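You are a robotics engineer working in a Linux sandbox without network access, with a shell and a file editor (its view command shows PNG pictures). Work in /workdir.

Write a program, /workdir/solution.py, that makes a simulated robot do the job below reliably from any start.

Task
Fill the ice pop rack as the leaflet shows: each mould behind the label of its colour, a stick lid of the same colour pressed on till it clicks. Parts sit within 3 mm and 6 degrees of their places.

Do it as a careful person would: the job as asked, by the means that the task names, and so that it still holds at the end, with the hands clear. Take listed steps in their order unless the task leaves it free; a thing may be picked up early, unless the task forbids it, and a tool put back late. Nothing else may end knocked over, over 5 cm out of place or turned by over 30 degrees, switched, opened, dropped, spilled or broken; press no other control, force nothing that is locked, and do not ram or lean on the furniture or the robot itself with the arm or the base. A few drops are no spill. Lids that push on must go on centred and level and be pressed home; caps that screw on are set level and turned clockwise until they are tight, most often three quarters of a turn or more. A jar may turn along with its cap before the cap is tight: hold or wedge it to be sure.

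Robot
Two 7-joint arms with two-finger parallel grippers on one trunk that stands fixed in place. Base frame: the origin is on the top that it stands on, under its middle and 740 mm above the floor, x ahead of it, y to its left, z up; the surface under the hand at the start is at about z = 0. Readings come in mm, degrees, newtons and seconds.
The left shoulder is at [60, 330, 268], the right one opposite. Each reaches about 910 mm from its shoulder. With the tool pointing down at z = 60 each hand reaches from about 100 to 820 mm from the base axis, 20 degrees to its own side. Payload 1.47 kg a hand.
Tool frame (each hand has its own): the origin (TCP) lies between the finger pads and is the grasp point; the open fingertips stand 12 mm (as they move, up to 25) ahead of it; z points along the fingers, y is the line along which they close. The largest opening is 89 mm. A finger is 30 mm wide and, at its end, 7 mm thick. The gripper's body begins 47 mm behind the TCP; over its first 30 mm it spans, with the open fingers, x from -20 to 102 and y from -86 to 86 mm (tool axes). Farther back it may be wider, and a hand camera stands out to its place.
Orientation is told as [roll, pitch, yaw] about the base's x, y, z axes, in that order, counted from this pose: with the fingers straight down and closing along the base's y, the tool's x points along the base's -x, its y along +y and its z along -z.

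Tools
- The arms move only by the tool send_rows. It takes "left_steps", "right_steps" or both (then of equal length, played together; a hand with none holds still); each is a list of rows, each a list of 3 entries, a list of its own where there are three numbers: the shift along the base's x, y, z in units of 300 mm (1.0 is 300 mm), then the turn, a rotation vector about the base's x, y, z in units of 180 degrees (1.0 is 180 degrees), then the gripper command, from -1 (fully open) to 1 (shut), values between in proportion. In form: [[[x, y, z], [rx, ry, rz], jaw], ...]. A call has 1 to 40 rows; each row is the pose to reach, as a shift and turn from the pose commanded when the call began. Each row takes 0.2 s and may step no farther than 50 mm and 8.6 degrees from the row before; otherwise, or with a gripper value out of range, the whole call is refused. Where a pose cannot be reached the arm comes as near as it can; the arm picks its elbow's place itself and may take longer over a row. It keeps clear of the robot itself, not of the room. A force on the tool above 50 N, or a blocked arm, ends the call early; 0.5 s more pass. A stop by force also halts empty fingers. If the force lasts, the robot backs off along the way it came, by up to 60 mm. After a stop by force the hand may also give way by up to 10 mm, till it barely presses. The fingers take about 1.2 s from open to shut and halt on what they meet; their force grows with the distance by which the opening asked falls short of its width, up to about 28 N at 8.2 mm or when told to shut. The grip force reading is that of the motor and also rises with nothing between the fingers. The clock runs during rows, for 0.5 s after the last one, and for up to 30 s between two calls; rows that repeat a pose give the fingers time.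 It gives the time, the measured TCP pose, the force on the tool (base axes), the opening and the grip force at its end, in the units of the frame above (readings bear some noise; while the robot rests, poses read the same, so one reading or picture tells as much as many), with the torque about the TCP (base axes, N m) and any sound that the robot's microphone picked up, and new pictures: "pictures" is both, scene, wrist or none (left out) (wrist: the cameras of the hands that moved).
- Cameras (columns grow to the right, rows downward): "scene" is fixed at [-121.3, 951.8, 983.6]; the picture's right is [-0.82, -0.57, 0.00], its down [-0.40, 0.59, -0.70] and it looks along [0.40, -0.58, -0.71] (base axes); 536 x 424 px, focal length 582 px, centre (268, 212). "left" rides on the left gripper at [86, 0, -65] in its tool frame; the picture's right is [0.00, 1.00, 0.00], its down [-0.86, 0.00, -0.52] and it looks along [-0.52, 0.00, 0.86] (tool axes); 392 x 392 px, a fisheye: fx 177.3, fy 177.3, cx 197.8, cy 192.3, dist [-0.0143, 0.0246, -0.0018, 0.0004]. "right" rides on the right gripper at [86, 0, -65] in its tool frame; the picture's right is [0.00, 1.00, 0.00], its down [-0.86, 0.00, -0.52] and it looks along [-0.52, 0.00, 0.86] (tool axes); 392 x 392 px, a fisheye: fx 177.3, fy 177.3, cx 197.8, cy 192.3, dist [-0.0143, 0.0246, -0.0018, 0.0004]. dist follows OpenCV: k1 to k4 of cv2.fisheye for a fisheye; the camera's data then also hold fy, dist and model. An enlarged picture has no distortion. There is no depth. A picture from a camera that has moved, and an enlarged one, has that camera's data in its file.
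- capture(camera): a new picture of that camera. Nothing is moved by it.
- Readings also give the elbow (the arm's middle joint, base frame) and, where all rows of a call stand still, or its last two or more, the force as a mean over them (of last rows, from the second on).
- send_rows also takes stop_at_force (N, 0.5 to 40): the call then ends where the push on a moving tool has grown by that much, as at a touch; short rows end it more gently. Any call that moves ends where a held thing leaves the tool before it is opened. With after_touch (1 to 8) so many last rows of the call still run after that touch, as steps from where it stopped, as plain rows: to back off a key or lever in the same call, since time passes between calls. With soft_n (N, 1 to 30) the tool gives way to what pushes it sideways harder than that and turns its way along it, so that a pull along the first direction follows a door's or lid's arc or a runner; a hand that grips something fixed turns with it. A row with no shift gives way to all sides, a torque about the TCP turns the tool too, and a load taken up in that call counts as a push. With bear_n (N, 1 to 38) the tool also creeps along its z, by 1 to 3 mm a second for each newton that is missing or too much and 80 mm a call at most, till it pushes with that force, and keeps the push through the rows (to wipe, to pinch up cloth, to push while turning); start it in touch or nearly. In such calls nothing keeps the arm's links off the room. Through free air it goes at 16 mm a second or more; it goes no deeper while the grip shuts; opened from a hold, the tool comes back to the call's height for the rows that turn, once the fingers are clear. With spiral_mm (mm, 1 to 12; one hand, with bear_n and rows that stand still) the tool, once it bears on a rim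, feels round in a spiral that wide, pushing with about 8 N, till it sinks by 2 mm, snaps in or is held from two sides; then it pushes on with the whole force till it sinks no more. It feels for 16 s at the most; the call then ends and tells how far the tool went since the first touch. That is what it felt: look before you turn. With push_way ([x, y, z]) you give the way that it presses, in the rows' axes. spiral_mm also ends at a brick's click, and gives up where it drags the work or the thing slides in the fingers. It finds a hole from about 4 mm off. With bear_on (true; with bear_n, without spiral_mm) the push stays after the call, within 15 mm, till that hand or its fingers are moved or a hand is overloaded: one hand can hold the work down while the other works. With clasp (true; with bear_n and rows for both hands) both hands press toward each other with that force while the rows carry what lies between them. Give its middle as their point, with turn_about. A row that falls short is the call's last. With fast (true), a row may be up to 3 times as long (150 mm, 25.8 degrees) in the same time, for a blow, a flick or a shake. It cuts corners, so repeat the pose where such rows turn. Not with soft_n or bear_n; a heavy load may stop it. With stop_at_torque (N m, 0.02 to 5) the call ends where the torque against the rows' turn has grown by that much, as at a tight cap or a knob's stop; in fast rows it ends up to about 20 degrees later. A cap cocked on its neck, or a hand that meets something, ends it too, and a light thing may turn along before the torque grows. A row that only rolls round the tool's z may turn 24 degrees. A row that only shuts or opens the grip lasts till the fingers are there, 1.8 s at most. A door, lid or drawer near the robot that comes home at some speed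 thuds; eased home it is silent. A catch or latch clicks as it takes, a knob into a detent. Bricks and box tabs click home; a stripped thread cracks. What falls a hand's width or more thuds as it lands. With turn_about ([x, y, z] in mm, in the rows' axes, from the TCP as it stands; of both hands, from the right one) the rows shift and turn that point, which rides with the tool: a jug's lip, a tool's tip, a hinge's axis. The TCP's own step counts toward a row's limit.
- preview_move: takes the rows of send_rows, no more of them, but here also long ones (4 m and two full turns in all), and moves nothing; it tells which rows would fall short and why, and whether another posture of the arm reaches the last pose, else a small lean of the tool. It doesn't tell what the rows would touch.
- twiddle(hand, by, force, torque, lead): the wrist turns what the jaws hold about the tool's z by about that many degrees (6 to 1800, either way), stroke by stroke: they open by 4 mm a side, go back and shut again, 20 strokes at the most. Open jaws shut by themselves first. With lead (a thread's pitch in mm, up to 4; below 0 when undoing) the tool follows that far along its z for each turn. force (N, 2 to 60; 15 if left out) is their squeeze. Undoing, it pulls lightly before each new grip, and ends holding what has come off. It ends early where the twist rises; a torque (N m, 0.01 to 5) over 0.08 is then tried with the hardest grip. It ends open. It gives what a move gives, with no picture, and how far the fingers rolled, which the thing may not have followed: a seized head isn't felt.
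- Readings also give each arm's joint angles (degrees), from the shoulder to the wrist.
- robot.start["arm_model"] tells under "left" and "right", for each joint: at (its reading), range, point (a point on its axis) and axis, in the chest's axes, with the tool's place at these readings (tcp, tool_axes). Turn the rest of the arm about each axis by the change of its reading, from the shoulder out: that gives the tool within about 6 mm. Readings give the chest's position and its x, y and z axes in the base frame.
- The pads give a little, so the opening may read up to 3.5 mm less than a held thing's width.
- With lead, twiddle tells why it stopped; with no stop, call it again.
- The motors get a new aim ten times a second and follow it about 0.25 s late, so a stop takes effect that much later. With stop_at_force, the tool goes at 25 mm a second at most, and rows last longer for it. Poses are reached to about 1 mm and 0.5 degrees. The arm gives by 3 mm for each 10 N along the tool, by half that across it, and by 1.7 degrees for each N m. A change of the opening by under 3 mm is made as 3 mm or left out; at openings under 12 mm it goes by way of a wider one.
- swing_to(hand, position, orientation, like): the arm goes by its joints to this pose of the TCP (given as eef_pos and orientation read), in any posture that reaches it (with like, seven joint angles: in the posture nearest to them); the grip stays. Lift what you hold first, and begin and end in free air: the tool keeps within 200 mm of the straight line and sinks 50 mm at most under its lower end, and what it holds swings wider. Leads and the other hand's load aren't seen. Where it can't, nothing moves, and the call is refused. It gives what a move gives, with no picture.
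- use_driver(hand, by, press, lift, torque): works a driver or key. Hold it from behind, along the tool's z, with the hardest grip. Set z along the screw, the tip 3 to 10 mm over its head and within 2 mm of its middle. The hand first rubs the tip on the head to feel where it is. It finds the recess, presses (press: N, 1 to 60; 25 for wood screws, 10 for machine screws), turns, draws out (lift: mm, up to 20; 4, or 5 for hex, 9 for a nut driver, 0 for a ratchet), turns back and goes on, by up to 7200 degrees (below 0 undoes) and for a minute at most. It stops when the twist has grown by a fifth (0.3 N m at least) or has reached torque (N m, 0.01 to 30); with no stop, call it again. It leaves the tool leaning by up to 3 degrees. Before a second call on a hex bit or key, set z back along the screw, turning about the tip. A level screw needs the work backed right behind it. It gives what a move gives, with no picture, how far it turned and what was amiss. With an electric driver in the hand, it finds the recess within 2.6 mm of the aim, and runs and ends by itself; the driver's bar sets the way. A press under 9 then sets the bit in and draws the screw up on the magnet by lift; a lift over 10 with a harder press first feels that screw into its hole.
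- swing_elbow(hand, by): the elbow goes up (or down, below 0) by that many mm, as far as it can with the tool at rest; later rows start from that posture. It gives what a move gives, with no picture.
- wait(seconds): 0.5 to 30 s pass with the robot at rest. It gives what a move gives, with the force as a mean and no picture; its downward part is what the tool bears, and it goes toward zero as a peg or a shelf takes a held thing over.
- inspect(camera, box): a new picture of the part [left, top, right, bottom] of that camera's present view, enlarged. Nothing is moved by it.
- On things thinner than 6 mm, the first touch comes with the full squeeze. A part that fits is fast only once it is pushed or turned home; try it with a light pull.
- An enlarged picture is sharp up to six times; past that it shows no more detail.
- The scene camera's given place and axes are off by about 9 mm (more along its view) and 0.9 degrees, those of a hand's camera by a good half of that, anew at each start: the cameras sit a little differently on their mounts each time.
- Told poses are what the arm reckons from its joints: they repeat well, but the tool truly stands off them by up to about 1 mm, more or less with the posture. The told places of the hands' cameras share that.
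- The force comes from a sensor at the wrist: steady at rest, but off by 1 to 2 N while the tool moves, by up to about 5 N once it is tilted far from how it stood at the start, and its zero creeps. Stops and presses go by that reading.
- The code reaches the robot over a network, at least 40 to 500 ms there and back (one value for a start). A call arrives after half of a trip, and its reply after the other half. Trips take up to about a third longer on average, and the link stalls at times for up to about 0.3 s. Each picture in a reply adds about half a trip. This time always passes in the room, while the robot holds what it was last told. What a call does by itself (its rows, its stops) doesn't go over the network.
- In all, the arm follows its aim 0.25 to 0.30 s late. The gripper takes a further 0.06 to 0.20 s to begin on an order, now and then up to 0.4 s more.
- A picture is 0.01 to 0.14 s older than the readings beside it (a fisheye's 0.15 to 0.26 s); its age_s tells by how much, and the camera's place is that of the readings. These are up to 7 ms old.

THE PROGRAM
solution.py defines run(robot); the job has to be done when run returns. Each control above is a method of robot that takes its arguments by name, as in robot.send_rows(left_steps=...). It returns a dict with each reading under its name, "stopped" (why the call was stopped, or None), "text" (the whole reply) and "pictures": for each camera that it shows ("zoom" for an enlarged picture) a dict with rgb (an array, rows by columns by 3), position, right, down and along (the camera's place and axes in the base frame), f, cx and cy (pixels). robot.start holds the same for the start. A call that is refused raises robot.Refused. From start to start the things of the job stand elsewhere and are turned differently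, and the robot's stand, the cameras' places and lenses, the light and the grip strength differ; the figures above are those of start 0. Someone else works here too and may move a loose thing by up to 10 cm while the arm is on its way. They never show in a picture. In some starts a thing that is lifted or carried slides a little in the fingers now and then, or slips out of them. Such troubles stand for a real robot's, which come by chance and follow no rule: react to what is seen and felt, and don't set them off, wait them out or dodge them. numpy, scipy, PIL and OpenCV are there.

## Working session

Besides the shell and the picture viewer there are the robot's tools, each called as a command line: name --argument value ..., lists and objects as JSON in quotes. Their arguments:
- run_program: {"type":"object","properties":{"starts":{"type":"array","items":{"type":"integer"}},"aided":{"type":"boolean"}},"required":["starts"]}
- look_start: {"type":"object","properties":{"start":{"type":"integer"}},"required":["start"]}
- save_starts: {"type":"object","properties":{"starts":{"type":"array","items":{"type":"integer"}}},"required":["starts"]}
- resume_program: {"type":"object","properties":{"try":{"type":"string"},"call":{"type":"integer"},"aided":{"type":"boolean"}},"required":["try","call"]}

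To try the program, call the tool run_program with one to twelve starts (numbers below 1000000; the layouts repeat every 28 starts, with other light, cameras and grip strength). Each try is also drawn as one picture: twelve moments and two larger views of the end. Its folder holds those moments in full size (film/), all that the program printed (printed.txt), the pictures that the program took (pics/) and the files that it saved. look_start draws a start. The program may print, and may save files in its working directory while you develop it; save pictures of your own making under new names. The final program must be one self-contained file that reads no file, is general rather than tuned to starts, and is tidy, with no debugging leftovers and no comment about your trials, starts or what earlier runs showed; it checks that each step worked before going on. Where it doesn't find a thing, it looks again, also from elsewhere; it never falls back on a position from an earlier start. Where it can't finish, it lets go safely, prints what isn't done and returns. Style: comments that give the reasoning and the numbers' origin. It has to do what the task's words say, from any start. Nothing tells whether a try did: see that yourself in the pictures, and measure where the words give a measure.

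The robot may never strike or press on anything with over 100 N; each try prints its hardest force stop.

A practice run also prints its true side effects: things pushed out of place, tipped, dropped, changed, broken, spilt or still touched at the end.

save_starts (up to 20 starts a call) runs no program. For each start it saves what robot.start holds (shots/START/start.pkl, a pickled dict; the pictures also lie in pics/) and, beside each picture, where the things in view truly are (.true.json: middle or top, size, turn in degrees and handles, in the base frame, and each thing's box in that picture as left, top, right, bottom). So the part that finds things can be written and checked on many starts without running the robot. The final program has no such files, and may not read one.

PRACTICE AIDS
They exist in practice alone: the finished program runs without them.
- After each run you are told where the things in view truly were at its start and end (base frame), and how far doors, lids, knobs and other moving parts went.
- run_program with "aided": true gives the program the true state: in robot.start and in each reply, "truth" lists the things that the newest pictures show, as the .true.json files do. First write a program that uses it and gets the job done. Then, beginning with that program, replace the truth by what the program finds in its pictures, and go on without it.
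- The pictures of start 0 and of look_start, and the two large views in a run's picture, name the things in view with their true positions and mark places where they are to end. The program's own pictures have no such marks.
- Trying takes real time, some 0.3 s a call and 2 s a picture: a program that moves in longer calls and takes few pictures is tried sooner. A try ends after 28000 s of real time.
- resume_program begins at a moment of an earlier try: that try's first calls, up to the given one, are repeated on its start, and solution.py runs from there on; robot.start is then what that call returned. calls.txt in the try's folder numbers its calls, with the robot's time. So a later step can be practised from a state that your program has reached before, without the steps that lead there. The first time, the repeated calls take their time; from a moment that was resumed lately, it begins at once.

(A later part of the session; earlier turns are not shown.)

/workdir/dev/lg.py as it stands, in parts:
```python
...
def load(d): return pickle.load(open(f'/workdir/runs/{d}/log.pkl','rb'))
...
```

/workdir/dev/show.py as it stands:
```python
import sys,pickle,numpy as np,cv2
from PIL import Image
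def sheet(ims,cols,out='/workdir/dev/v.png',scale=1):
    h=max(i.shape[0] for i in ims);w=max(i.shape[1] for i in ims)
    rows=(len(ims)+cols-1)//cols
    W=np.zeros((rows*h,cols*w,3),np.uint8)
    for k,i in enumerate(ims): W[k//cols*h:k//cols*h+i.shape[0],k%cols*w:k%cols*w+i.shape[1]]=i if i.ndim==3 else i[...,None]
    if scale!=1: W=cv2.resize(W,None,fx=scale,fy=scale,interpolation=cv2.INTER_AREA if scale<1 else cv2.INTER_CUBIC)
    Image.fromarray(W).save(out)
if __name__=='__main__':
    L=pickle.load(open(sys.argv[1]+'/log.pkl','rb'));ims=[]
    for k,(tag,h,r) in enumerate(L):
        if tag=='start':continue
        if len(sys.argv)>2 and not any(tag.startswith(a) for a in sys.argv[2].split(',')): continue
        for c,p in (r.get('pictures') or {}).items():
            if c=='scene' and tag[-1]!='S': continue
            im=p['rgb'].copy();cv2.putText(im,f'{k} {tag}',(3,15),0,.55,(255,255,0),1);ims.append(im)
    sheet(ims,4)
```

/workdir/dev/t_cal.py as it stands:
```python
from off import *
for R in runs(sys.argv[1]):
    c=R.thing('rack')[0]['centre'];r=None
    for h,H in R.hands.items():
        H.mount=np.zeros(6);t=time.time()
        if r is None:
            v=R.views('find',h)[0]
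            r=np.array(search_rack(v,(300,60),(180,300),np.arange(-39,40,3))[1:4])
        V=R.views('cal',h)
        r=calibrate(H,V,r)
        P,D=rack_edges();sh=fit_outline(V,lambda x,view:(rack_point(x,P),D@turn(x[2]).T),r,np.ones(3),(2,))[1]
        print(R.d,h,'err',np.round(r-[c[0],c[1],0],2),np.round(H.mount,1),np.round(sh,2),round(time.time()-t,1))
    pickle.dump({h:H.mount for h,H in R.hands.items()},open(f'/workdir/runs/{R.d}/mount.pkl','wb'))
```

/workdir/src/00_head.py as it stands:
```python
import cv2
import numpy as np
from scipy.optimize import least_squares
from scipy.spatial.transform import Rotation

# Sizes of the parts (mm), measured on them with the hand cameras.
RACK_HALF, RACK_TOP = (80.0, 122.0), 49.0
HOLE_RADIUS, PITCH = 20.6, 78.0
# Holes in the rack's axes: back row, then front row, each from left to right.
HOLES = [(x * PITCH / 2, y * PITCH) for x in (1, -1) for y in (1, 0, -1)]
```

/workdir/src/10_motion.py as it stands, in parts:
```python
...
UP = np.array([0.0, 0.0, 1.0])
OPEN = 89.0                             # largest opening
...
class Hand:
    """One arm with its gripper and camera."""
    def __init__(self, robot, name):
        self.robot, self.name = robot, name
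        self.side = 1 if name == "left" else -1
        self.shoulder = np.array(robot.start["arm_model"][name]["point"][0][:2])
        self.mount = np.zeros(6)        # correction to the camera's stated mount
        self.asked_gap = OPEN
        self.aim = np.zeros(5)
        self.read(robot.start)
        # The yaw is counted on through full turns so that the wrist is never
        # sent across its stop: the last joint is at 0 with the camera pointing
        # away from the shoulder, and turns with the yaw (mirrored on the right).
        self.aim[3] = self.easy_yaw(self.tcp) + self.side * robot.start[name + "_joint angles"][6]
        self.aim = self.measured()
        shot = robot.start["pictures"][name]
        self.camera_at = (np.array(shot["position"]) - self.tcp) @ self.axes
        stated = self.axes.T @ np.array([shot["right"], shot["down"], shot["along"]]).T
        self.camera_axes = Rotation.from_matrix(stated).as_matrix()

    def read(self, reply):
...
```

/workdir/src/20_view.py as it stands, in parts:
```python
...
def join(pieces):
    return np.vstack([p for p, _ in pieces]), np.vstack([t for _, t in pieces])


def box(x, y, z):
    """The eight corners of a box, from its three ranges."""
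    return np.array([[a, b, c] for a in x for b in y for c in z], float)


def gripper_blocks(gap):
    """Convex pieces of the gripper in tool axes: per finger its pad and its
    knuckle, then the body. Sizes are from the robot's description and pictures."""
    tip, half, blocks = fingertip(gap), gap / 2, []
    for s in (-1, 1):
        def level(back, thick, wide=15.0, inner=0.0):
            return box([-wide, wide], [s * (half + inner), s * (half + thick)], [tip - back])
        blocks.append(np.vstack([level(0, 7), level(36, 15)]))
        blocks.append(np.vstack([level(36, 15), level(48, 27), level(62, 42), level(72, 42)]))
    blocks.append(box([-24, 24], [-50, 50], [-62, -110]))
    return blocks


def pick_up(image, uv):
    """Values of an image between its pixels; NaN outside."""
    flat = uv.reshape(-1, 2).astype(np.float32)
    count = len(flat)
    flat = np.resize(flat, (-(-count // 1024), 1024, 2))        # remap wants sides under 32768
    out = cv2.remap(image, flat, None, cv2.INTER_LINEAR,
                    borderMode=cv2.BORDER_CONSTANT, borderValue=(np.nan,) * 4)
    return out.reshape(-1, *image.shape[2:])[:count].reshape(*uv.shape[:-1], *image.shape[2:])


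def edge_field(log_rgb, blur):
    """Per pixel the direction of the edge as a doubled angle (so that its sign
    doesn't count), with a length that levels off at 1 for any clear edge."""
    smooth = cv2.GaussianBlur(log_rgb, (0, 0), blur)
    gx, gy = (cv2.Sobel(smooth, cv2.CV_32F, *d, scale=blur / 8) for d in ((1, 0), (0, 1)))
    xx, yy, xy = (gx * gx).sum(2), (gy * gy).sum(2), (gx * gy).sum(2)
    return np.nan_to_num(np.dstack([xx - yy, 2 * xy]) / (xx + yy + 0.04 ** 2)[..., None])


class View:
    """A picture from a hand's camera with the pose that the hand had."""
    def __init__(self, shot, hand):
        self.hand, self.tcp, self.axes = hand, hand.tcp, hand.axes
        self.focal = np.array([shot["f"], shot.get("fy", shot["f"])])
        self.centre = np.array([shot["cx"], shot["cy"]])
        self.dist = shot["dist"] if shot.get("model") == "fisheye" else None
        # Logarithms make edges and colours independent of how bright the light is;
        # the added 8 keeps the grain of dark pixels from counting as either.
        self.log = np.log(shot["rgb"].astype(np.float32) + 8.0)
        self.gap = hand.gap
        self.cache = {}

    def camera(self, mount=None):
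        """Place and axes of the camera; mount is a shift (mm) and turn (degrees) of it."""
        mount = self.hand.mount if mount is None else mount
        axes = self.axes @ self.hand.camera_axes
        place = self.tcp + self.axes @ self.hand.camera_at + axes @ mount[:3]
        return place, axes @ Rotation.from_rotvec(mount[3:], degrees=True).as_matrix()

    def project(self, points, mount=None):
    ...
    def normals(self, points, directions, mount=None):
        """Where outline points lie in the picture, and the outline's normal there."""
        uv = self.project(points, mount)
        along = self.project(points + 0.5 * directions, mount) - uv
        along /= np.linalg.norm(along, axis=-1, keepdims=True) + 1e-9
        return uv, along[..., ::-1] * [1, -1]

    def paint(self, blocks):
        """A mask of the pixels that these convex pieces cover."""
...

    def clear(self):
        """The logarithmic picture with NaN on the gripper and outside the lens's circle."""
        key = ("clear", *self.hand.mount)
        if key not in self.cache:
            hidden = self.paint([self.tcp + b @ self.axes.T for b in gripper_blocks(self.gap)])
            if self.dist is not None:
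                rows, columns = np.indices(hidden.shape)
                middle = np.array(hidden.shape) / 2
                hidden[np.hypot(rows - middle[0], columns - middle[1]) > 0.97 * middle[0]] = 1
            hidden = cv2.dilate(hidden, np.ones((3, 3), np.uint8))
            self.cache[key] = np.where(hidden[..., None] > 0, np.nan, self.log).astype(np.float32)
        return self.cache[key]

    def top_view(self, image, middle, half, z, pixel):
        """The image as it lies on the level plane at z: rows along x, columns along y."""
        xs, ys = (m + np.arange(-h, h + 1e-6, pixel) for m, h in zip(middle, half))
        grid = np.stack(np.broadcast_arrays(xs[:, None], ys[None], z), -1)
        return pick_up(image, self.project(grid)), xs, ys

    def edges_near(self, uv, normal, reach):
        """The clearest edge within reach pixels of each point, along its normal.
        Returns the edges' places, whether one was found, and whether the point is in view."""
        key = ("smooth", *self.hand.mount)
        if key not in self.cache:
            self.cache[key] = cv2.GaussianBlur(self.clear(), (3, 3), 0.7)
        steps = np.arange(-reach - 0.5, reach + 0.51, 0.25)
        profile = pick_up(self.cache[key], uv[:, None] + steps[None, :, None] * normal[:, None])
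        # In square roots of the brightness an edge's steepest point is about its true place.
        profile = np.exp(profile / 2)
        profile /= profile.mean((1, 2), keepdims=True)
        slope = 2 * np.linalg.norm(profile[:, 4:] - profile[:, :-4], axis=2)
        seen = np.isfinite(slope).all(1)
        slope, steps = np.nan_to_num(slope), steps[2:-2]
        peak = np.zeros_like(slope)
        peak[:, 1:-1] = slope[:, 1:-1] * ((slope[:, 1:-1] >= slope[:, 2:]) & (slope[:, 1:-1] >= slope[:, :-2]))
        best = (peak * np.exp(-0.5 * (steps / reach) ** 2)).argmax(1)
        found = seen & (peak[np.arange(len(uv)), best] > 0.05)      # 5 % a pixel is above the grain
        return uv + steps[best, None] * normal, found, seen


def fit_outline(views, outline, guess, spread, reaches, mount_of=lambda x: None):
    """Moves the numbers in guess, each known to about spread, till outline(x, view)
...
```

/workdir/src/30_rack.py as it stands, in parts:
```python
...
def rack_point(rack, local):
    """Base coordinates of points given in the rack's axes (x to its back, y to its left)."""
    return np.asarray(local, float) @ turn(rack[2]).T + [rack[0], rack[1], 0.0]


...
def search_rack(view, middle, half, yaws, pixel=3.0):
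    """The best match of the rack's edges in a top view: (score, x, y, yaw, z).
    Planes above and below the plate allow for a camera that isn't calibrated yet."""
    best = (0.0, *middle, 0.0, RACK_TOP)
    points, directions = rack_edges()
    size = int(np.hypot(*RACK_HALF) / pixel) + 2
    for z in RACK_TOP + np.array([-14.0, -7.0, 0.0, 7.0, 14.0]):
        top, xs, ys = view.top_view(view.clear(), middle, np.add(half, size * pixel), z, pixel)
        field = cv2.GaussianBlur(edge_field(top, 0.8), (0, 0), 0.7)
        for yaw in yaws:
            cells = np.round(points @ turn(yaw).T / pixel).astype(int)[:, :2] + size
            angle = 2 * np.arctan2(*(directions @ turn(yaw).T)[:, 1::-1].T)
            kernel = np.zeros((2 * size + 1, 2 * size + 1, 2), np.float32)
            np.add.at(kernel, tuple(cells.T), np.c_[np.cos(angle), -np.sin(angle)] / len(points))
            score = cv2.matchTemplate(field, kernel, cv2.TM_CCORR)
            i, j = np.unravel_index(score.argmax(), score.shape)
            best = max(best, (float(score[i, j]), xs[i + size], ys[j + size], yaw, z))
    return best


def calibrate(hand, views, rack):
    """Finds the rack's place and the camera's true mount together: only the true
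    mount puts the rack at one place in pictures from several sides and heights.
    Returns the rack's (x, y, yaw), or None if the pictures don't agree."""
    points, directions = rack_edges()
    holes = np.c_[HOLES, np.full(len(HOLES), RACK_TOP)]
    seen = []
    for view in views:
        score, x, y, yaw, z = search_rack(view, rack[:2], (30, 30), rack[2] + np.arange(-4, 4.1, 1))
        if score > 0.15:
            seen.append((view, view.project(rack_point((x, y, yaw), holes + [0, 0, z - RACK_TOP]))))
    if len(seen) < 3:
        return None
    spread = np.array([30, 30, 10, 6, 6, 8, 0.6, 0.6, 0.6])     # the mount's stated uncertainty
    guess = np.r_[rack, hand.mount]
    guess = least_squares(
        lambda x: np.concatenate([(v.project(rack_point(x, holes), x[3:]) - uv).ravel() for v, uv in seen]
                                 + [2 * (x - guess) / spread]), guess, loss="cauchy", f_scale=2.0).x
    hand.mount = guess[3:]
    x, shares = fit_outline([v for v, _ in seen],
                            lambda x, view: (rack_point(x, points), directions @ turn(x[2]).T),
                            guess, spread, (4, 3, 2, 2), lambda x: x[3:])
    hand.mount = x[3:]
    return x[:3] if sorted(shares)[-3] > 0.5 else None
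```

View /workdir/dev/v.png

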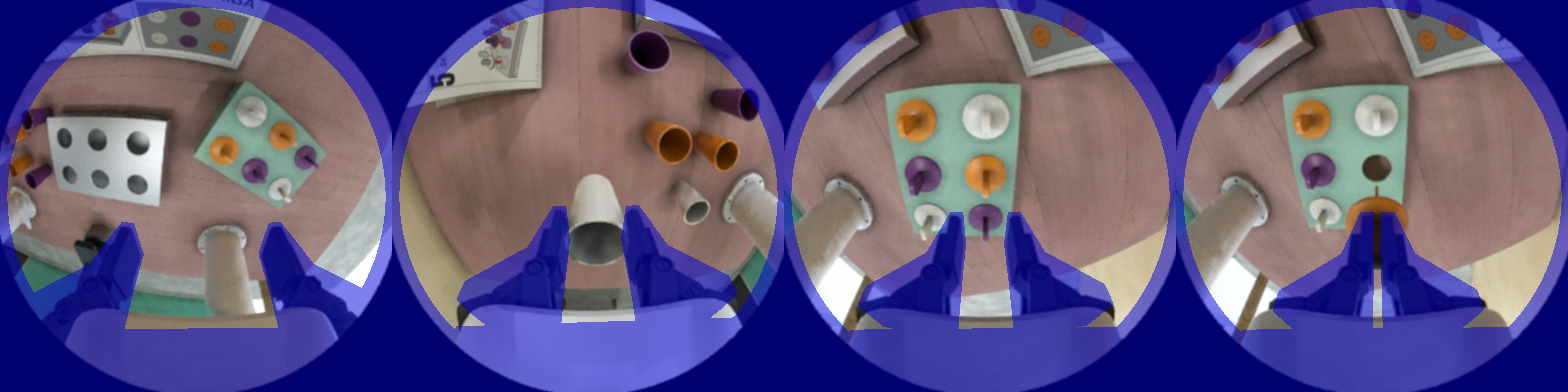

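```bash
cd /workdir; python3 - <<'E'
import re
p='src/20_view.py';s=open(p).read()
s=s.replace("blocks.append(box([-24, 24], [-50, 50], [-62, -110]))","blocks.append(box([-24, 28], [-66, 66], [-54, -110]))")
s=s.replace("flat = uv.reshape(-1, 2).astype(np.float32)","flat = np.nan_to_num(uv.reshape(-1, 2), nan=-9.0).astype(np.float32)")
s=s.replace("""        self.gap = hand.gap
        self.cache = {}
""","""        self.gap = hand.gap
        self.cache = {}
""")
old=s[s.index("    def clear(self):"):s.index("    def top_view(")]
new='''    def layer(self, make):
        """make(logarithmic picture), with NaN on the gripper and outside the lens's circle."""
        key = (make, *self.hand.mount, *self.hand.white)
        if key not in self.cache:
            hidden = self.paint([self.tcp + b @ self.axes.T for b in gripper_blocks(self.gap)])
            if self.dist is not None:
                rows, columns = np.indices(hidden.shape)
                middle = np.array(hidden.shape) / 2
                hidden[np.hypot(rows - middle[0], columns - middle[1]) > 0.97 * middle[0]] = 1
            image = make(self.log - self.hand.white.astype(np.float32))
            self.cache[key] = np.where(hidden[..., None] > 0, np.nan, image).astype(np.float32)
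        return self.cache[key]

    def sample(self, make, points):
        return pick_up(self.layer(make), self.project(points))

'''
s=s.replace(old,new)
old=s[s.index("    def top_view("):s.index("    def edges_near(")]
new='''    def top_view(self, make, middle, half, z, pixel):
        """A layer as it lies on the level plane at z: rows along x, columns along y."""
        xs, ys = (m + np.arange(-h, h + 1e-6, pixel) for m, h in zip(middle, half))
        return self.sample(make, np.stack(np.broadcast_arrays(xs[:, None], ys[None], z), -1)), xs, ys

'''
s=s.replace(old,new)
s=s.replace('''        key = ("smooth", *self.hand.mount)
        if key not in self.cache:
            self.cache[key] = cv2.GaussianBlur(self.clear(), (3, 3), 0.7)
''','').replace("pick_up(self.cache[key], uv[:, None]","pick_up(self.layer(smoothed), uv[:, None]")
s=s.replace("def edge_field(log_rgb, blur):",'''def smoothed(log_rgb):
    return cv2.GaussianBlur(log_rgb, (3, 3), 0.7)


def colour_maps(log_rgb):
    """One map per entry of COLOURS. Red and blue are taken relative to green and to
    the rack's bare metal; the limits lie midway between the parts' colours and the top's."""
    r, g, b = cv2.split(smoothed(log_rgb))
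    red, blue = r - g, b - g
    return np.dstack([(abs(red) < 0.11) & (abs(blue) < 0.15), (red > 0.1) & (blue > 0.17), (red > 0.25) & (blue < -0.3)])


def edge_field(log_rgb, blur=1.0):''')
open(p,'w').write(s)
p='src/30_rack.py';s=open(p).read()
s=s.replace("view.top_view(view.clear(), middle","view.top_view(smoothed, middle")
s=s.replace("""    hand.mount = x[3:]
    return x[:3] if sorted(shares)[-3] > 0.5 else None""","""    hand.mount = x[3:]
    if sorted(shares)[-3] < 0.6:
        return None
    # The bare plate is the camera's white.
    bare = rack_point(x, [(a, b, RACK_TOP) for a in (-70, 0, 70) for b in range(-110, 111, 10)])
    hand.white = hand.white + np.nanmedian([view.sample(smoothed, bare) for view in views], (0, 1))
    return x[:3]""")
open(p,'w').write(s)
p='src/10_motion.py';s=open(p).read()
s=s.replace("""        self.asked_gap = OPEN
        self.aim = np.zeros(5)""","""        self.white = np.zeros(3)        # logarithm of the colour that its camera gives to grey
        self.asked_gap = OPEN
        self.aim = np.zeros(5)""")
open(p,'w').write(s)
p='src/00_head.py';s=open(p).read()
s+='''COLOURS = ("white", "purple", "orange")
# The round bodies, as top radius, bottom radius and length. Of a seated mould
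# only what stands above the plate shows; a lid's body is its disc.
BODY = {"mould": (22.0, 17.0, 68.0), "seated": (22.0, 20.2, 28.0), "lid": (23.5, 23.5, 4.3)}
MOUTH = 20.0                            # a mould's inner radius at its rim
HANDLE = (9.0, 4.0, 36.0)               # half width, half thickness, height over the disc
'''
open(p,'w').write(s)
E
cat > src/40_parts.py <<'E'

# ---------------------------------------------------------------- moulds and lids

class Part:
    """A mould or a lid. at is the middle of its rim or of its disc's top, axis
    points to its upper side, and yaw is the way that a lid's handle is wide."""

    def __init__(self, kind, colour, at, axis=UP, yaw=0.0):
        self.kind, self.colour, self.yaw = kind, colour, yaw
        self.at, self.axis = np.array(at, float), np.array(axis, float)

    def tilt(self):
        return np.degrees(np.arccos(min(self.axis[2], 1.0)))


def unit(v):
    return v / (np.linalg.norm(v, axis=-1, keepdims=True) + 1e-9)


def bearings(at, axis, eye):
    """The eye's height along the axis and distance from it, and two directions
    across the axis: toward the eye, and to the side."""
    height = ((eye - at) * axis).sum(-1, keepdims=True)
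    across = eye - at - height * axis
    return height, np.linalg.norm(across, axis=-1, keepdims=True) + 1e-6, unit(across), np.cross(axis, unit(across))


def outline_of(kind, at, axis, eye, count=28):
    """Points and directions of the edges of bodies, as seen from eye; the
    direction is NaN where the body hides the point."""
    top, bottom, length = BODY[kind]
    at, axis = at[..., None, :], axis[..., None, :]
    height, away, near, side = bearings(at, axis, eye)
    # The wall turns out of sight at the angle whose cosine this is.
    limit = np.clip((top + (top - bottom) * height / length) / away, -1.0, 1.0)
    a = np.linspace(0, 2 * np.pi, count, endpoint=False)[:, None]
    out, along = np.cos(a) * near + np.sin(a) * side, np.cos(a) * side - np.sin(a) * near
    facing = np.cos(a) > limit
    pieces = [(at + top * out, along, facing ^ (height > 0)),
              (at + bottom * out - length * axis, along, facing ^ (height < -length))]
    if kind != "lid":
        # On the near side, rim and wall look alike: the edge is that of the mouth.
        pieces.append((at + MOUTH * out, along, facing & (height > 0)))
        t = np.linspace(0.1, 0.9, int(count * length / 250))[:, None]
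        for s in (-1, 1):
            edge = limit * near + s * np.sqrt(1 - limit ** 2) * side
            slope = (bottom - top) * edge - length * axis
            pieces.append((at + top * edge + t * slope, unit(slope) + 0 * t, limit < 0.9))
    return (np.concatenate([p for p, _, _ in pieces], -2),
            np.concatenate([np.where(shown, d, np.nan) for _, d, shown in pieces], -2))


def colour_shares(views, kind, at, axis):
    """For each body, how much of it has each of the COLOURS, in the view where that is least."""
    least = np.full((*at.shape[:-1], len(COLOURS)), np.nan)
    at, axis = at[..., None, :], axis[..., None, :]
    a = np.linspace(0, 2 * np.pi, 8, endpoint=False)[:, None]
    for view in views:
        _, _, near, side = bearings(at, axis, view.camera()[0])
        # A ring just inside the top edge covers the body from whatever side it is seen.
        depth = 0.0 if kind == "lid" else 7.0
        seen = view.sample(colour_maps, at + 17.0 * (np.cos(a) * near + np.sin(a) * side) - depth * axis)
        count = np.isfinite(seen).sum(-2)
        least = np.fmin(least, np.where(count >= 3, np.nansum(seen, -2) / np.maximum(count, 1), np.nan))
    return np.nan_to_num(least)


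def likeness(views, kind, at, axis):
    """For each body, how well the pictures' edges run along its own, from -1 to 1."""
    total, count = 0.0, 0
    for view in views:
        uv, normal = view.normals(*outline_of(kind, at, axis, view.camera()[0], 20))
        field = pick_up(view.layer(edge_field), uv)
        nx, ny = normal[..., 0], normal[..., 1]
        agree = field[..., 0] * (nx * nx - ny * ny) + field[..., 1] * 2 * nx * ny
        total, count = total + np.nansum(agree, -1), count + np.isfinite(agree).sum(-1)
    return total / np.maximum(count, 14 * len(views))       # a body mostly out of view counts for less


def search_parts(views, kind, at, axis, least=0.4):
    """The parts that the pictures show among these tried poses: (score, part), best first."""
    at, axis = (v.reshape(-1, 3) for v in np.broadcast_arrays(at, axis))
    shares = colour_shares(views, kind, at, axis)
    coloured = shares.max(1) > 0.7
    at, axis, shares = at[coloured], axis[coloured], shares[coloured]
    scores = np.concatenate([[]] + [likeness(views, kind, at[i:i + 4000], axis[i:i + 4000])
                                    for i in range(0, len(at), 4000)])
    middles, found = at - axis * BODY[kind][2] / 2, []
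    while len(scores) and scores.max() > least:
        i = scores.argmax()
        found.append((scores[i], Part(kind, COLOURS[shares[i].argmax()], at[i], axis[i])))
        scores[np.linalg.norm(middles - middles[i], axis=1) < 34] = 0.0     # no room for a second one
    return found


def fit_part(views, part, shift, tilt, axes=np.eye(3)):
    """Refines a part's pose, which is known to shift (mm) and tilt (degrees) along
    and about these axes. Returns the share of its outline that lies on edges."""
    def posed(x):
        return part.at + axes @ x[:3], Rotation.from_rotvec(axes @ x[3:], degrees=True).apply(part.axis)

    x, shares = fit_outline(views, lambda x, view: outline_of(part.kind, *posed(x), view.camera()[0], 48),
                            np.zeros(6), np.r_[shift, tilt], (3, 2, 2))
    part.at, part.axis = posed(x)
    return max(shares)


def level_grid(middle, half, z, pitch=3.0):
    xs, ys = (m + np.arange(-h, h + 1e-6, pitch) for m, h in zip(middle, half))
    return np.stack(np.broadcast_arrays(xs[:, None], ys[None], z), -1).reshape(-1, 3)
E
cat > dev/off.py <<'E'
import glob,pickle,sys,os,types,numpy as np,cv2,time,warnings
warnings.filterwarnings('ignore')
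sys.path.insert(0,'/workdir/dev')
from show import sheet
exec(compile(''.join(open(f).read() for f in sorted(glob.glob('/workdir/src/*.py'))),'SRC','exec'))
np.set_printoptions(suppress=True,linewidth=200)
class Run:
    def __init__(s,d):
        s.d=d;s.log=pickle.load(open(f'/workdir/runs/{d}/log.pkl','rb'))
        rob=types.SimpleNamespace(start=s.log[0][2]);s.hands={h:Hand(rob,h) for h in('left','right')}
        s.truth0=rob.start.get('truth',[])
        f=f'/workdir/runs/{d}/mount.pkl'
        if os.path.exists(f):
            for h,m in pickle.load(open(f,'rb')).items():
                if len(m)==2: s.hands[h].mount,s.hands[h].white=m
    def views(s,tag=None,hand=None):
        out=[];last=s.log[0][2]
        for i,(n,k,r,st) in enumerate(s.log):
            if 'left_eef_pos' in r: last=r
            if i==0 or (tag and not any(st[-1].startswith(t) or t in st[:-1] for t in tag.split(','))): continue
            for h,p in (r.get('pictures') or {}).items():
                if h not in s.hands or (hand and h!=hand): continue
                H=s.hands[h];H.read(last);v=View(p,H);v.rgb=p['rgb'];v.i=i;v.truth=r.get('truth',[]);v.tag=st[-1];v.st=st;v.shot=p;out.append(v)
        return out
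    def view(s,i): return [v for v in s.views() if v.i==i][0]
    def thing(s,name): return [t for t in s.truth0 if name in t['name']]
def runs(pat): return [Run(os.path.basename(d)) for d in sorted(glob.glob('/workdir/runs/'+pat)) if os.path.exists(d+'/log.pkl')]
def draw(v,pts,col=(255,0,0),im=None,k=2):
    im=cv2.resize(v.rgb,None,fx=k,fy=k,interpolation=cv2.INTER_CUBIC) if im is None else im
    for u in v.project(pts.reshape(-1,3)): cv2.circle(im,(int(round((u[0]+.5)*k-.5)),int(round((u[1]+.5)*k-.5))),1 if k>2 else 0,col,-1)
    return im
def true_parts(truth,kind):
    """upright reference points"""
    out=[]
    for t in truth:
        w=t['name'].split()
        if w[0] in COLOURS and kind in t['name']:
            out.append((w[0],np.array(t['centre'])+[0,0,34 if kind=='mould' else 7.8],t))
    return out
E
sed -i 's/{h:H.mount for h,H/{h:(H.mount,H.white) for h,H/; s/H.mount=np.zeros(6);/H.mount=np.zeros(6);H.white=np.zeros(3);/' dev/t_cal.py
cat > dev/t_p.py <<'E'
from off import *
for R in runs(sys.argv[1]):
  for h,kind,z in(('left','mould',68),('right','lid',58.3)):
    V=R.views('survey',h);t=time.time()
    F=search_parts(V,kind,level_grid((330,250*V[0].hand.side),(270,330),z),UP,0.3);t=time.time()-t
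    T=true_parts(V[0].truth+V[1].truth,kind);s=''
    for sc,p in F:
        sh=fit_part(V,p,(3,3,3),(1,1,1))
        c,a,_=min(T,key=lambda t:np.linalg.norm(t[1]-p.at))
        e=p.at-a
        s+=f' [{p.colour[0]} {sc:.2f} {sh:.2f} '+(f'{e[0]:.1f},{e[1]:.1f},{e[2]:.1f}]' if np.linalg.norm(e)<15 and c==p.colour else f'FALSE {p.at.round()}]')
    print(R.d[9:],kind,round(t,1),s)
E
cd dev; python3 t_cal.py '008*' | cut -c1-60 | head -4; python3 t_p.py '008*'
```

```text
008_start12 left err [-0.19  0.49 -0.18] [ 2.2  1.6  2.9 -0.
008_start12 right err [ 0.08  0.34 -0.18] [-0.4  0.1  6.   0
008_start17 left err [0.04 0.22 0.32] [-1.   6.8 -1.4  0.1  
008_start17 right err [-0.2   0.22  0.22] [-2.3 -1.2 -2.1 -0
12 mould 0.5  [o 0.92 0.89 1.5,8.8,-11.6] [p 0.86 0.71 0.6,0.1,-4.2] [o 0.86 0.78 -3.3,3.8,-11.4] [w 0.79 1.00 0.4,-0.7,3.4] [w 0.69 0.76 -3.0,8.0,-11.6] [p 0.60 0.67 -3.7,1.6,-12.7] [w 0.47 0.55 FALSE [263.   2.  29.]] [w 0.45 0.57 FALSE [348. 179.  47.]] [w 0.43 0.58 FALSE [271. 179.  48.]] [w 0.39 0.55 FALSE [348. 100.  47.]] [w 0.38 0.53 FALSE [271. 103.  52.]] [w 0.33 0.60 FALSE [508. 147.  68.]] [w 0.30 0.35 FALSE [351.  42.  67.]]
12 lid 0.3  [p 0.94 1.00 1.4,-0.2,-2.7] [o 0.94 1.00 1.1,-0.5,-1.0] [p 0.93 1.00 1.1,-1.8,-4.2] [w 0.91 1.00 0.4,-0.4,-1.3] [o 0.90 1.00 2.6,-0.7,-4.0] [w 0.77 1.00 1.6,-0.6,0.2] [w 0.46 1.00 FALSE [251.  69.  -2.]] [w 0.36 0.48 FALSE [349.  21.  59.]]
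17 mould 0.4  [o 0.92 0.80 FALSE [258. 503.  50.]] [p 0.91 0.69 0.4,0.9,-9.9] [o 0.84 0.72 FALSE [142. 261.  53.]] [w 0.76 0.82 2.9,2.5,-9.3] [p 0.66 0.70 2.1,-3.0,-4.3] [w 0.58 0.76 -6.7,3.8,-10.5] [w 0.53 0.60 FALSE [211.  -5.  26.]] [w 0.47 0.59 FALSE [221. 176.  45.]] [w 0.47 0.57 FALSE [300. 178.  47.]] [w 0.42 0.61 FALSE [294. -18.  14.]] [w 0.39 0.52 FALSE [208.  76.  20.]] [w 0.35 0.60 FALSE [531. 149.  67.]] [w 0.35 0.51 FALSE [324. 214.  69.]] [w 0.34 0.51 FALSE [300. 101.  52.]]
17 lid 0.3  [o 0.87 1.00 -2.8,0.6,-6.6] [p 0.86 0.96 -2.3,-0.4,-5.1] [p 0.75 0.88 -3.6,1.1,-6.1] [w 0.71 0.97 -3.2,2.7,-4.6] [o 0.67 1.00 0.5,-0.4,-2.1] [w 0.65 0.90 -1.4,0.1,-0.6] [w 0.50 0.60 FALSE [231.  18.  57.]] [w 0.44 1.00 FALSE [282.  73.  -8.]]
29 mould 0.3  [w 0.89 0.98 -1.0,0.1,3.7] [o 0.84 0.91 -0.6,0.6,-7.9] [o 0.83 0.81 -2.4,0.1,-8.0] [p 0.83 0.86 -0.8,-0.8,-5.8] [p 0.82 0.85 0.2,-1.0,-4.2] [w 0.62 0.88 -2.2,0.9,-5.3] [w 0.45 0.56 FALSE [267. -11.  37.]] [w 0.41 0.48 FALSE [593. 173.  69.]] [w 0.36 0.55 FALSE [351.  22.  65.]] [w 0.33 0.60 FALSE [501. 184.  70.]] [w 0.31 0.40 FALSE [279. -53.  64.]]
29 lid 0.3  [o 0.93 1.00 -1.0,-0.8,-2.2] [p 0.93 1.00 -0.3,-0.4,-2.1] [o 0.92 1.00 0.2,-1.5,-4.0] [w 0.90 1.00 0.3,-0.2,-0.8] [p 0.87 0.98 0.2,-2.2,-4.4] [w 0.72 0.92 -0.6,-1.5,-0.7] [w 0.52 1.00 FALSE [243. 146. -10.]] [w 0.51 0.70 FALSE [272. -76.  55.]] [w 0.50 0.47 FALSE [348. -74.  53.]] [w 0.47 1.00 FALSE [340. 139.  -4.]] [w 0.44 1.00 FALSE [246.  44.  -3.]] [w 0.37 0.48 FALSE [347.  -1.  59.]] [w 0.33 0.40 FALSE [ 482. -177.   64.]] [w 0.32 0.64 FALSE [482. -97.  55.]] [w 0.30 0.35 FALSE [ 136. -301.   71.]]
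33 mould 0.3  [p 0.87 0.95 -6.5,-4.5,-9.9] [w 0.83 1.00 -0.8,0.2,4.4] [o 0.82 0.80 0.0,-1.9,-10.5] [o 0.81 0.76 -5.7,-3.5,-11.3] [p 0.79 0.81 FALSE [340. 109.  55.]] [w 0.75 0.89 -0.6,0.6,3.0] [w 0.53 0.61 FALSE [224.  36.  55.]] [w 0.46 0.57 FALSE [481. 133.  68.]] [w 0.44 0.61 FALSE [ 199. -106.    8.]] [w 0.44 0.64 FALSE [301.  39.  58.]] [w 0.41 0.55 FALSE [320.  19.  73.]] [w 0.38 0.48 FALSE [304. -24.  69.]]
33 lid 0.3  [o 0.93 1.00 -0.2,1.1,-0.8] [o 0.88 0.98 1.0,-1.1,-3.7] [p 0.87 0.98 -0.4,-0.5,-3.0] [p 0.85 1.00 0.8,-1.6,-3.3] [w 0.83 0.96 0.3,0.7,0.2] [w 0.79 0.98 -0.4,-1.9,-0.4] [w 0.63 0.94 FALSE [222. -50.  60.]] [w 0.60 0.86 FALSE [300. -47.  54.]] [w 0.57 0.54 FALSE [ 227. -127.   56.]] [w 0.51 0.65 FALSE [228.  24.  57.]] [w 0.50 1.00 FALSE [278.  83. -10.]] [w 0.47 0.60 FALSE [ 302. -126.   51.]] [w 0.42 0.48 FALSE [ 513. -146.   68.]] [w 0.40 0.83 FALSE [480. -76.  60.]] [w 0.35 0.44 FALSE [ 458. -238.   68.]] [w 0.31 0.60 FALSE [ 567. -249.   56.]] [w 0.31 0.40 FALSE [ 461. -150.   69.]]
42 mould 0.4  [o 0.93 0.88 0.7,1.8,-6.4] [p 0.91 0.85 -4.2,2.7,-9.1] [o 0.87 0.87 2.0,1.2,-6.2] [w 0.85 1.00 -0.1,-1.1,3.4] [p 0.68 0.86 -0.4,-1.3,-2.4] [w 0.62 0.79 -3.4,4.1,-6.9] [w 0.44 0.96 FALSE [299. 228.  45.]] [w 0.42 0.52 FALSE [210.  55.  30.]] [w 0.41 0.48 FALSE [221. 151.  49.]] [w 0.40 0.59 FALSE [299. 151.  49.]] [w 0.40 0.61 FALSE [294.  54.  29.]] [w 0.35 0.75 FALSE [488. 155.  74.]] [w 0.35 0.53 FALSE [220. 228.  46.]] [w 0.30 0.35 FALSE [322. 195.  73.]]
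42 lid 0.3  [p 0.96 1.00 -0.6,0.3,-1.0] [o 0.95 1.00 -0.2,-0.0,-1.5] [p 0.91 1.00 0.0,0.3,-1.6] [o 0.85 1.00 0.9,-0.2,-1.6] [w 0.80 1.00 -1.0,0.5,0.2] [w 0.75 0.98 0.2,0.0,0.5] [w 0.49 1.00 FALSE [185. 136.  -9.]] [w 0.45 0.62 FALSE [298.  65.  57.]] [w 0.34 0.55 FALSE [449. -97.  62.]]
8 mould 0.3  [p 0.86 0.91 -2.4,-3.6,-7.1] [o 0.85 0.85 -0.3,-3.2,-8.1] [o 0.84 0.81 -2.8,-0.6,-10.4] [w 0.77 0.94 -0.3,-0.8,0.8] [w 0.68 0.92 -5.9,-0.7,-9.0] [w 0.54 0.61 FALSE [274.  37.  57.]] [w 0.44 0.58 FALSE [351.  46.  66.]] [w 0.38 0.65 FALSE [590. 199.  71.]] [w 0.34 0.51 FALSE [279. -26.  67.]]
8 lid 0.3  [o 0.85 0.94 -0.6,-0.0,-2.3] [o 0.83 1.00 -1.0,-2.2,-4.3] [w 0.80 1.00 -0.6,-0.2,-0.2] [p 0.80 0.98 -1.5,-2.2,-5.3] [p 0.78 1.00 -1.5,-2.3,-4.7] [w 0.71 0.96 -1.7,-2.3,-1.9] [w 0.58 1.00 FALSE [274. -50.  56.]] [w 0.52 1.00 FALSE [350. -49.  58.]] [w 0.45 0.50 FALSE [ 271. -128.   40.]] [w 0.41 0.58 FALSE [269.  20.  58.]] [w 0.41 0.40 FALSE [ 350. -129.   39.]] [w 0.35 0.54 FALSE [354.  21.  58.]] [w 0.32 0.52 FALSE [ 125. -301.   61.]] [w 0.31 0.35 FALSE [ 312. -150.   57.]]
```

```bash
cd /workdir/dev; cat > t_o.py <<'E'
from off import *
R=runs('008_start12')[0];ims=[]
for tag,kind in(('survey','mould'),('hover_mould','mould'),('grasp_mould','mould'),('hover_lid','lid')):
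    V=[v for v in R.views(tag,'left' if kind=='mould' else 'right') if v.tag==tag]
    for k,col in enumerate(COLOURS):
        v=V[1] if tag=='survey' else V[k if kind=='mould' else 2-k]
        c,a,t=min([t for t in true_parts(v.truth,kind) if t[0]==col],key=lambda t:np.linalg.norm(t[1][:2]-v.tcp[:2]))
        P,D=outline_of(kind,a,UP,v.camera()[0],36);P=P[np.isfinite(D[:,0])];uv=v.project(P)
        m=uv.mean(0);h=int(np.abs(uv-m).max()+8);x0,y0=(m-h).astype(int);K=380/(2*h)
        im=cv2.warpAffine(v.rgb,np.array([[K,0,-x0*K],[0,K,-y0*K]]),(380,380),flags=cv2.INTER_CUBIC)
        for u in uv: cv2.circle(im,tuple(((u-[x0,y0])*K).round().astype(int)),1,(0,255,0),-1)
        ims.append(im)
sheet([ims[i*3+j] for j in range(3) for i in range(4)],4)
E
python3 t_o.py
```

```text
(no output)
```

View /workdir/dev/v.png

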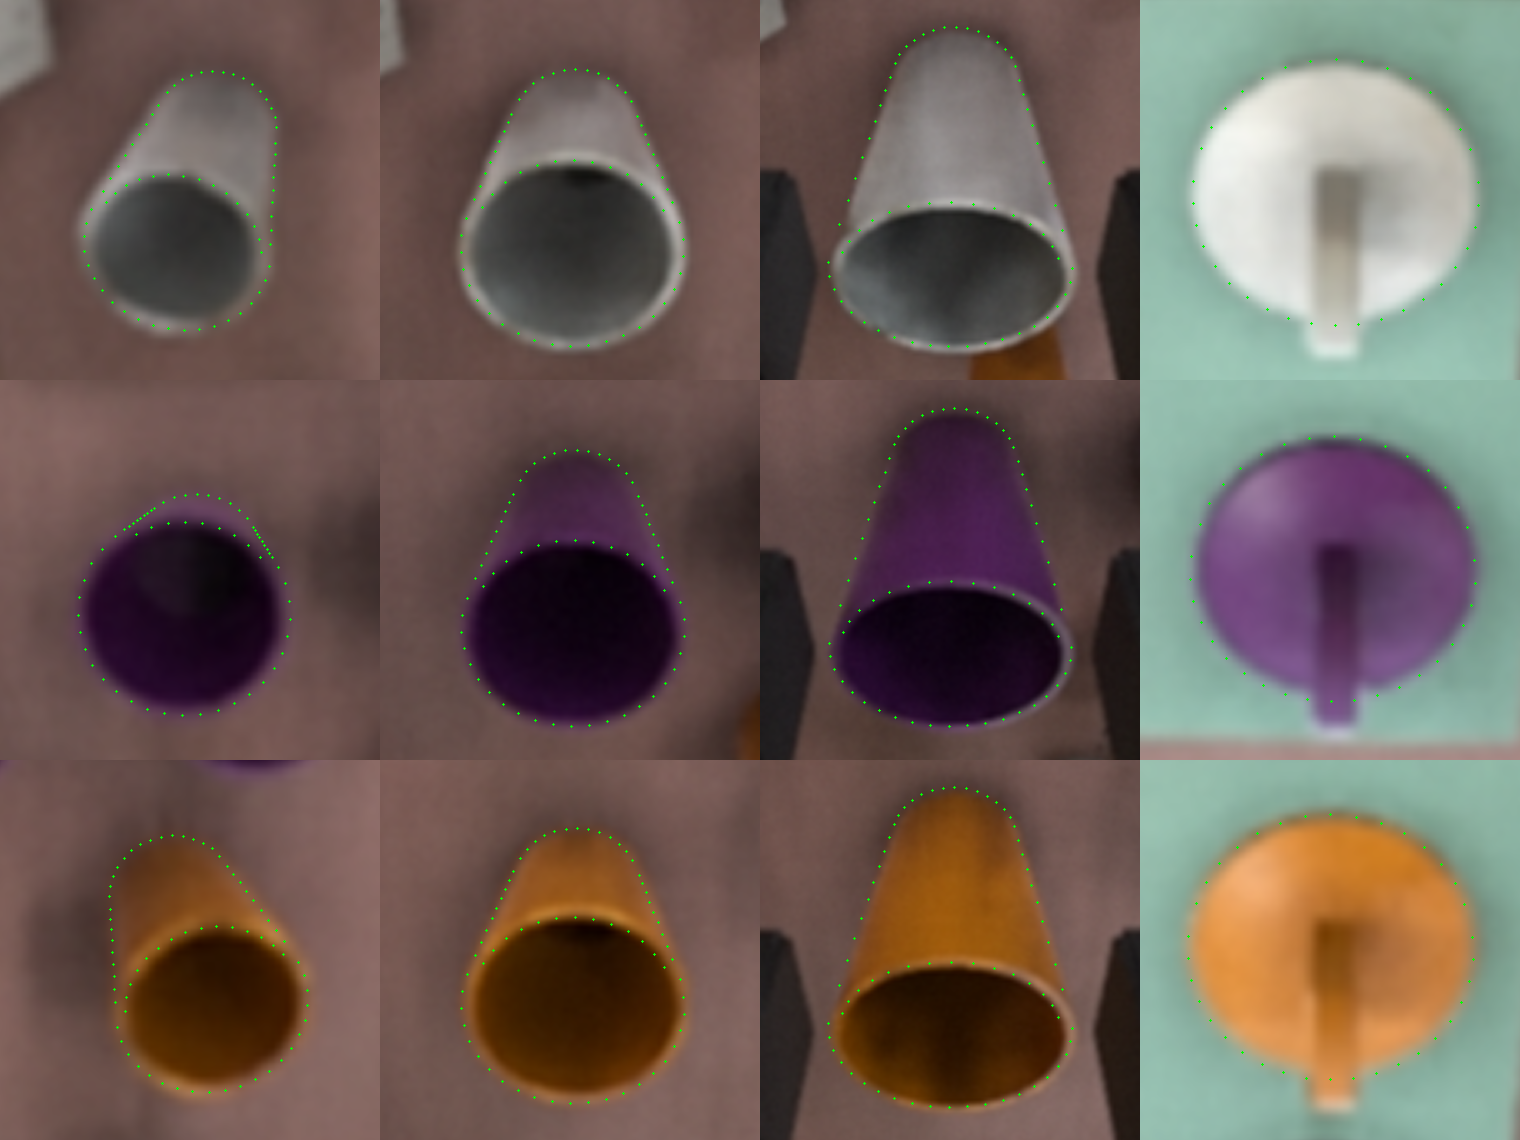

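```bash
cd /workdir; python3 - <<'E'
p='src/40_parts.py';s=open(p).read()
old=s[s.index("def outline_of("):s.index("def colour_shares(")]
new='''def outline_of(kind, at, axis, eye, count, swell=(0.0, 0.0)):
    """Points and directions of the edges of bodies, as seen from eye; the direction
    is NaN where the body hides the point. swell widens the outside and the mouth."""
    top, bottom, length = np.add(BODY[kind], [swell[0], swell[0], 0.0])
    at, axis = at[..., None, :], axis[..., None, :]
    height, away, near, side = bearings(at, axis, eye)
    # The wall turns out of sight at the angle whose cosine this is.
    limit = np.clip((top + (top - bottom) * height / length) / away, -1.0, 1.0)
    a = np.linspace(0, 2 * np.pi, count, endpoint=False)[:, None]
    out, along = np.cos(a) * near + np.sin(a) * side, np.cos(a) * side - np.sin(a) * near
    facing = np.cos(a) > limit
    pieces = [(at + bottom * out - length * axis, along, facing ^ (height < -length))]
    if kind == "lid":
        pieces.append((at + top * out, along, facing ^ (height > 0)))
    else:
        # Where one looks into a mould, the edge of its dark mouth outshines the thin rim's.
        pieces.append((at + np.where(height > 0, MOUTH + swell[1], top) * out, along, facing | (height > 0)))
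        t = np.linspace(0.1, 0.9, int(count * length / 250))[:, None]
        for s in (-1, 1):
            edge = limit * near + s * np.sqrt(1 - limit ** 2) * side
            slope = (bottom - top) * edge - length * axis
            pieces.append((at + top * edge + t * slope, unit(slope) + 0 * t, limit < 0.9))
    return (np.concatenate([p for p, _, _ in pieces], -2),
            np.concatenate([np.where(shown, d, np.nan) for _, d, shown in pieces], -2))


'''
s=s.replace(old,new)
s=s.replace('''    x, shares = fit_outline(views, lambda x, view: outline_of(part.kind, *posed(x), view.camera()[0], 48),
                            np.zeros(6), np.r_[shift, tilt], (3, 2, 2))
''','''    # Blur makes bright things look wider and dark ones narrower, by about a
    # pixel. So the size is left free, and doesn't pass for distance.
    x, shares = fit_outline(views, lambda x, view: outline_of(part.kind, *posed(x), view.camera()[0], 48, x[6:]),
                            np.zeros(8), np.r_[shift, tilt, 0.5, 0.5], (3, 2, 2))
''').replace("axes @ x[3:], degrees","axes @ x[3:6], degrees").replace("    return max(shares)","    part.swell=x[6:]\n    return max(shares)")
open(p,'w').write(s)
p='src/00_head.py';s=open(p).read()
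s=s.replace("MOUTH = 20.0 ","MOUTH = 19.5 ")
open(p,'w').write(s)
E
cat > dev/t_p.py <<'E'
from off import *
import collections
E=collections.defaultdict(list)
for R in runs(sys.argv[1]):
  rk=np.array(R.thing('rack')[0]['centre'])
  for h,kind,z in(('left','mould',68),('right','lid',58.3)):
    V=R.views('survey',h)
    G=level_grid((330,250*V[0].hand.side),(270,330),z);G=G[(np.abs(G-rk)[:,:2]>np.add(RACK_HALF,12)).any(1)]
    F=search_parts(V,kind,G,UP,0.3)
    T=true_parts(V[0].truth+V[1].truth,kind);n=0
    for sc,p in F:
        sh=fit_part(V,p,(3,3,3),(1,1,1))
        c,a,_=min(T,key=lambda t:np.linalg.norm(t[1]-p.at));e=p.at-a
        ok=np.linalg.norm(e)<15 and c==p.colour;n+=ok
        E['survey',kind,p.colour if ok else 'FALSE'].append([sc,sh,*e,*p.swell])
    if n!=6: print(R.d,kind,n)
    for tag in('hover_','grasp_'):
      for v in R.views(tag+kind,h):
        c,a,_=min(true_parts(v.truth,kind),key=lambda t:np.linalg.norm(t[1]-v.tcp-v.axes[:,2]*(90 if tag[0]=='h' else 5)))
        F=search_parts([v],kind,level_grid(a[:2]+[1.1,.7],(21,21),z),UP,0.3)
        if not F or F[0][1].colour!=c: print('miss',R.d,v.i,tag,c,[(round(s,2),p.colour) for s,p in F]);continue
        sc,p=F[0];sh=fit_part([v],p,(3,3,.01),(.01,.01,.01))
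        E[tag,kind,c].append([sc,sh,*((p.at-a)@v.axes),*p.swell])
for k in sorted(E):
    x=np.array(E[k]);print(*k,len(x),'score',x[:,0].min().round(2),x[:,0].max().round(2),'share',x[:,1].min().round(2),x[:,1].max().round(2),'mean',x[:,2:].mean(0).round(1),'sd',x[:,2:].std(0).round(1),'max',np.abs(x[:,2:5]).max(0).round(1))
E
cd dev; python3 t_p.py '008*'
```

```text
miss 008_start12 96 grasp_ orange []
miss 008_start12 159 grasp_ orange []
miss 008_start17 103 grasp_ orange []
miss 008_start17 166 grasp_ purple []
miss 008_start33 101 grasp_ orange []
miss 008_start33 158 grasp_ orange []
008_start8 mould 5
miss 008_start8 104 grasp_ orange []
miss 008_start8 160 grasp_ orange []
grasp_ lid orange 4 score 0.31 0.61 share 0.48 0.93 mean [ 0.1 -0.   0.5  0.2  0. ] sd [0.9 2.1 0.  0.6 0. ] max [1.6 3.1 0.5]
grasp_ lid purple 11 score 0.38 0.69 share 0.54 0.97 mean [-0.  -0.1  0.5 -0.4  0. ] sd [0.6 1.2 0.  0.3 0. ] max [1.  3.4 0.6]
grasp_ lid white 10 score 0.43 0.64 share 0.46 0.88 mean [ 0.5  0.2  0.5 -0.4  0. ] sd [0.8 3.1 0.  0.3 0. ] max [2.5 7.3 0.5]
grasp_ mould orange 12 score 0.81 0.94 share 0.86 1.0 mean [-1.2  0.4  0.  -0.   0.7] sd [0.7 0.6 0.1 0.2 0.1] max [2.3 1.2 0.4]
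grasp_ mould purple 12 score 0.73 0.88 share 0.83 0.96 mean [-1.2  0.3 -0.  -0.3  0.7] sd [0.6 0.4 0.  0.2 0.2] max [2.2 1.1 0. ]
grasp_ mould white 14 score 0.56 0.86 share 0.84 0.98 mean [-1.3  0.4  0.1  0.2  0.7] sd [0.6 0.5 0.2 0.2 0.2] max [2.4 1.2 0.5]
hover_ lid orange 11 score 0.84 0.92 share 0.94 1.0 mean [ 0.3  0.1  0.5 -0.4  0. ] sd [0.6 0.4 0.  0.1 0. ] max [1.5 0.8 0.5]
hover_ lid purple 12 score 0.8 0.93 share 0.96 1.0 mean [ 0.5 -0.1  0.5 -0.5  0. ] sd [0.3 0.4 0.1 0.1 0. ] max [0.9 0.8 0.5]
hover_ lid white 10 score 0.72 0.81 share 0.92 0.96 mean [-0.4  0.1  0.5 -0.6  0. ] sd [0.4 0.3 0.  0.1 0. ] max [0.8 0.7 0.5]
hover_ mould orange 12 score 0.87 0.93 share 0.91 1.0 mean [-0.3  0.2  0.   0.   0.5] sd [0.5 0.5 0.  0.3 0.2] max [1.4 1.1 0.1]
hover_ mould purple 12 score 0.79 0.88 share 0.8 0.96 mean [-0.7  0.1 -0.  -0.   0.7] sd [0.5 0.4 0.  0.2 0.2] max [1.5 0.7 0. ]
hover_ mould white 13 score 0.68 0.91 share 0.89 1.0 mean [-0.3  0.1  0.   0.1  0.3] sd [0.6 0.5 0.1 0.3 0.5] max [1.3 0.9 0.2]
survey lid FALSE 10 score 0.3 0.42 share 0.38 0.93 mean [75.  82.4  4.   0.5  0. ] sd [100.   72.1   4.9   1.2   0. ] max [186.8 219.6  11.5]
survey lid orange 12 score 0.67 0.95 share 0.96 1.0 mean [ 0.4 -0.4 -1.6 -0.5  0. ] sd [0.9 0.6 1.2 0.2 0. ] max [1.8 1.3 4. ]
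survey lid purple 12 score 0.75 0.96 share 0.88 1.0 mean [ 0.1 -0.4 -2.3 -0.6  0. ] sd [0.8 0.5 1.  0.2 0. ] max [1.9 1.4 4.3]
survey lid white 12 score 0.65 0.91 share 0.9 1.0 mean [-0.4 -0.2  0.2 -0.5  0. ] sd [1.  1.  1.5 0.3 0. ] max [2.8 2.1 3.5]
survey mould FALSE 8 score 0.31 0.45 share 0.57 0.7 mean [145.3 -65.4   3.1  -0.3   0.7] sd [39.  83.7  4.2  1.1  2.1] max [183.  183.6  12.2]
survey mould orange 12 score 0.84 0.94 share 0.9 1.0 mean [-0.3 -0.2 -0.9 -1.8  0.1] sd [0.9 1.1 1.6 1.  0.5] max [1.8 2.5 4.1]
survey mould purple 11 score 0.64 0.97 share 0.85 1.0 mean [-0.3  0.1  0.3 -1.7  0.1] sd [0.6 0.8 1.3 1.1 0.5] max [1.2 1.9 2.4]
survey mould white 12 score 0.66 0.92 share 0.88 1.0 mean [-0.2  0.3 -1.5  0.5 -0.4] sd [1.5 1.2 3.3 0.4 0.7] max [ 3.9  3.3 11. ]
```

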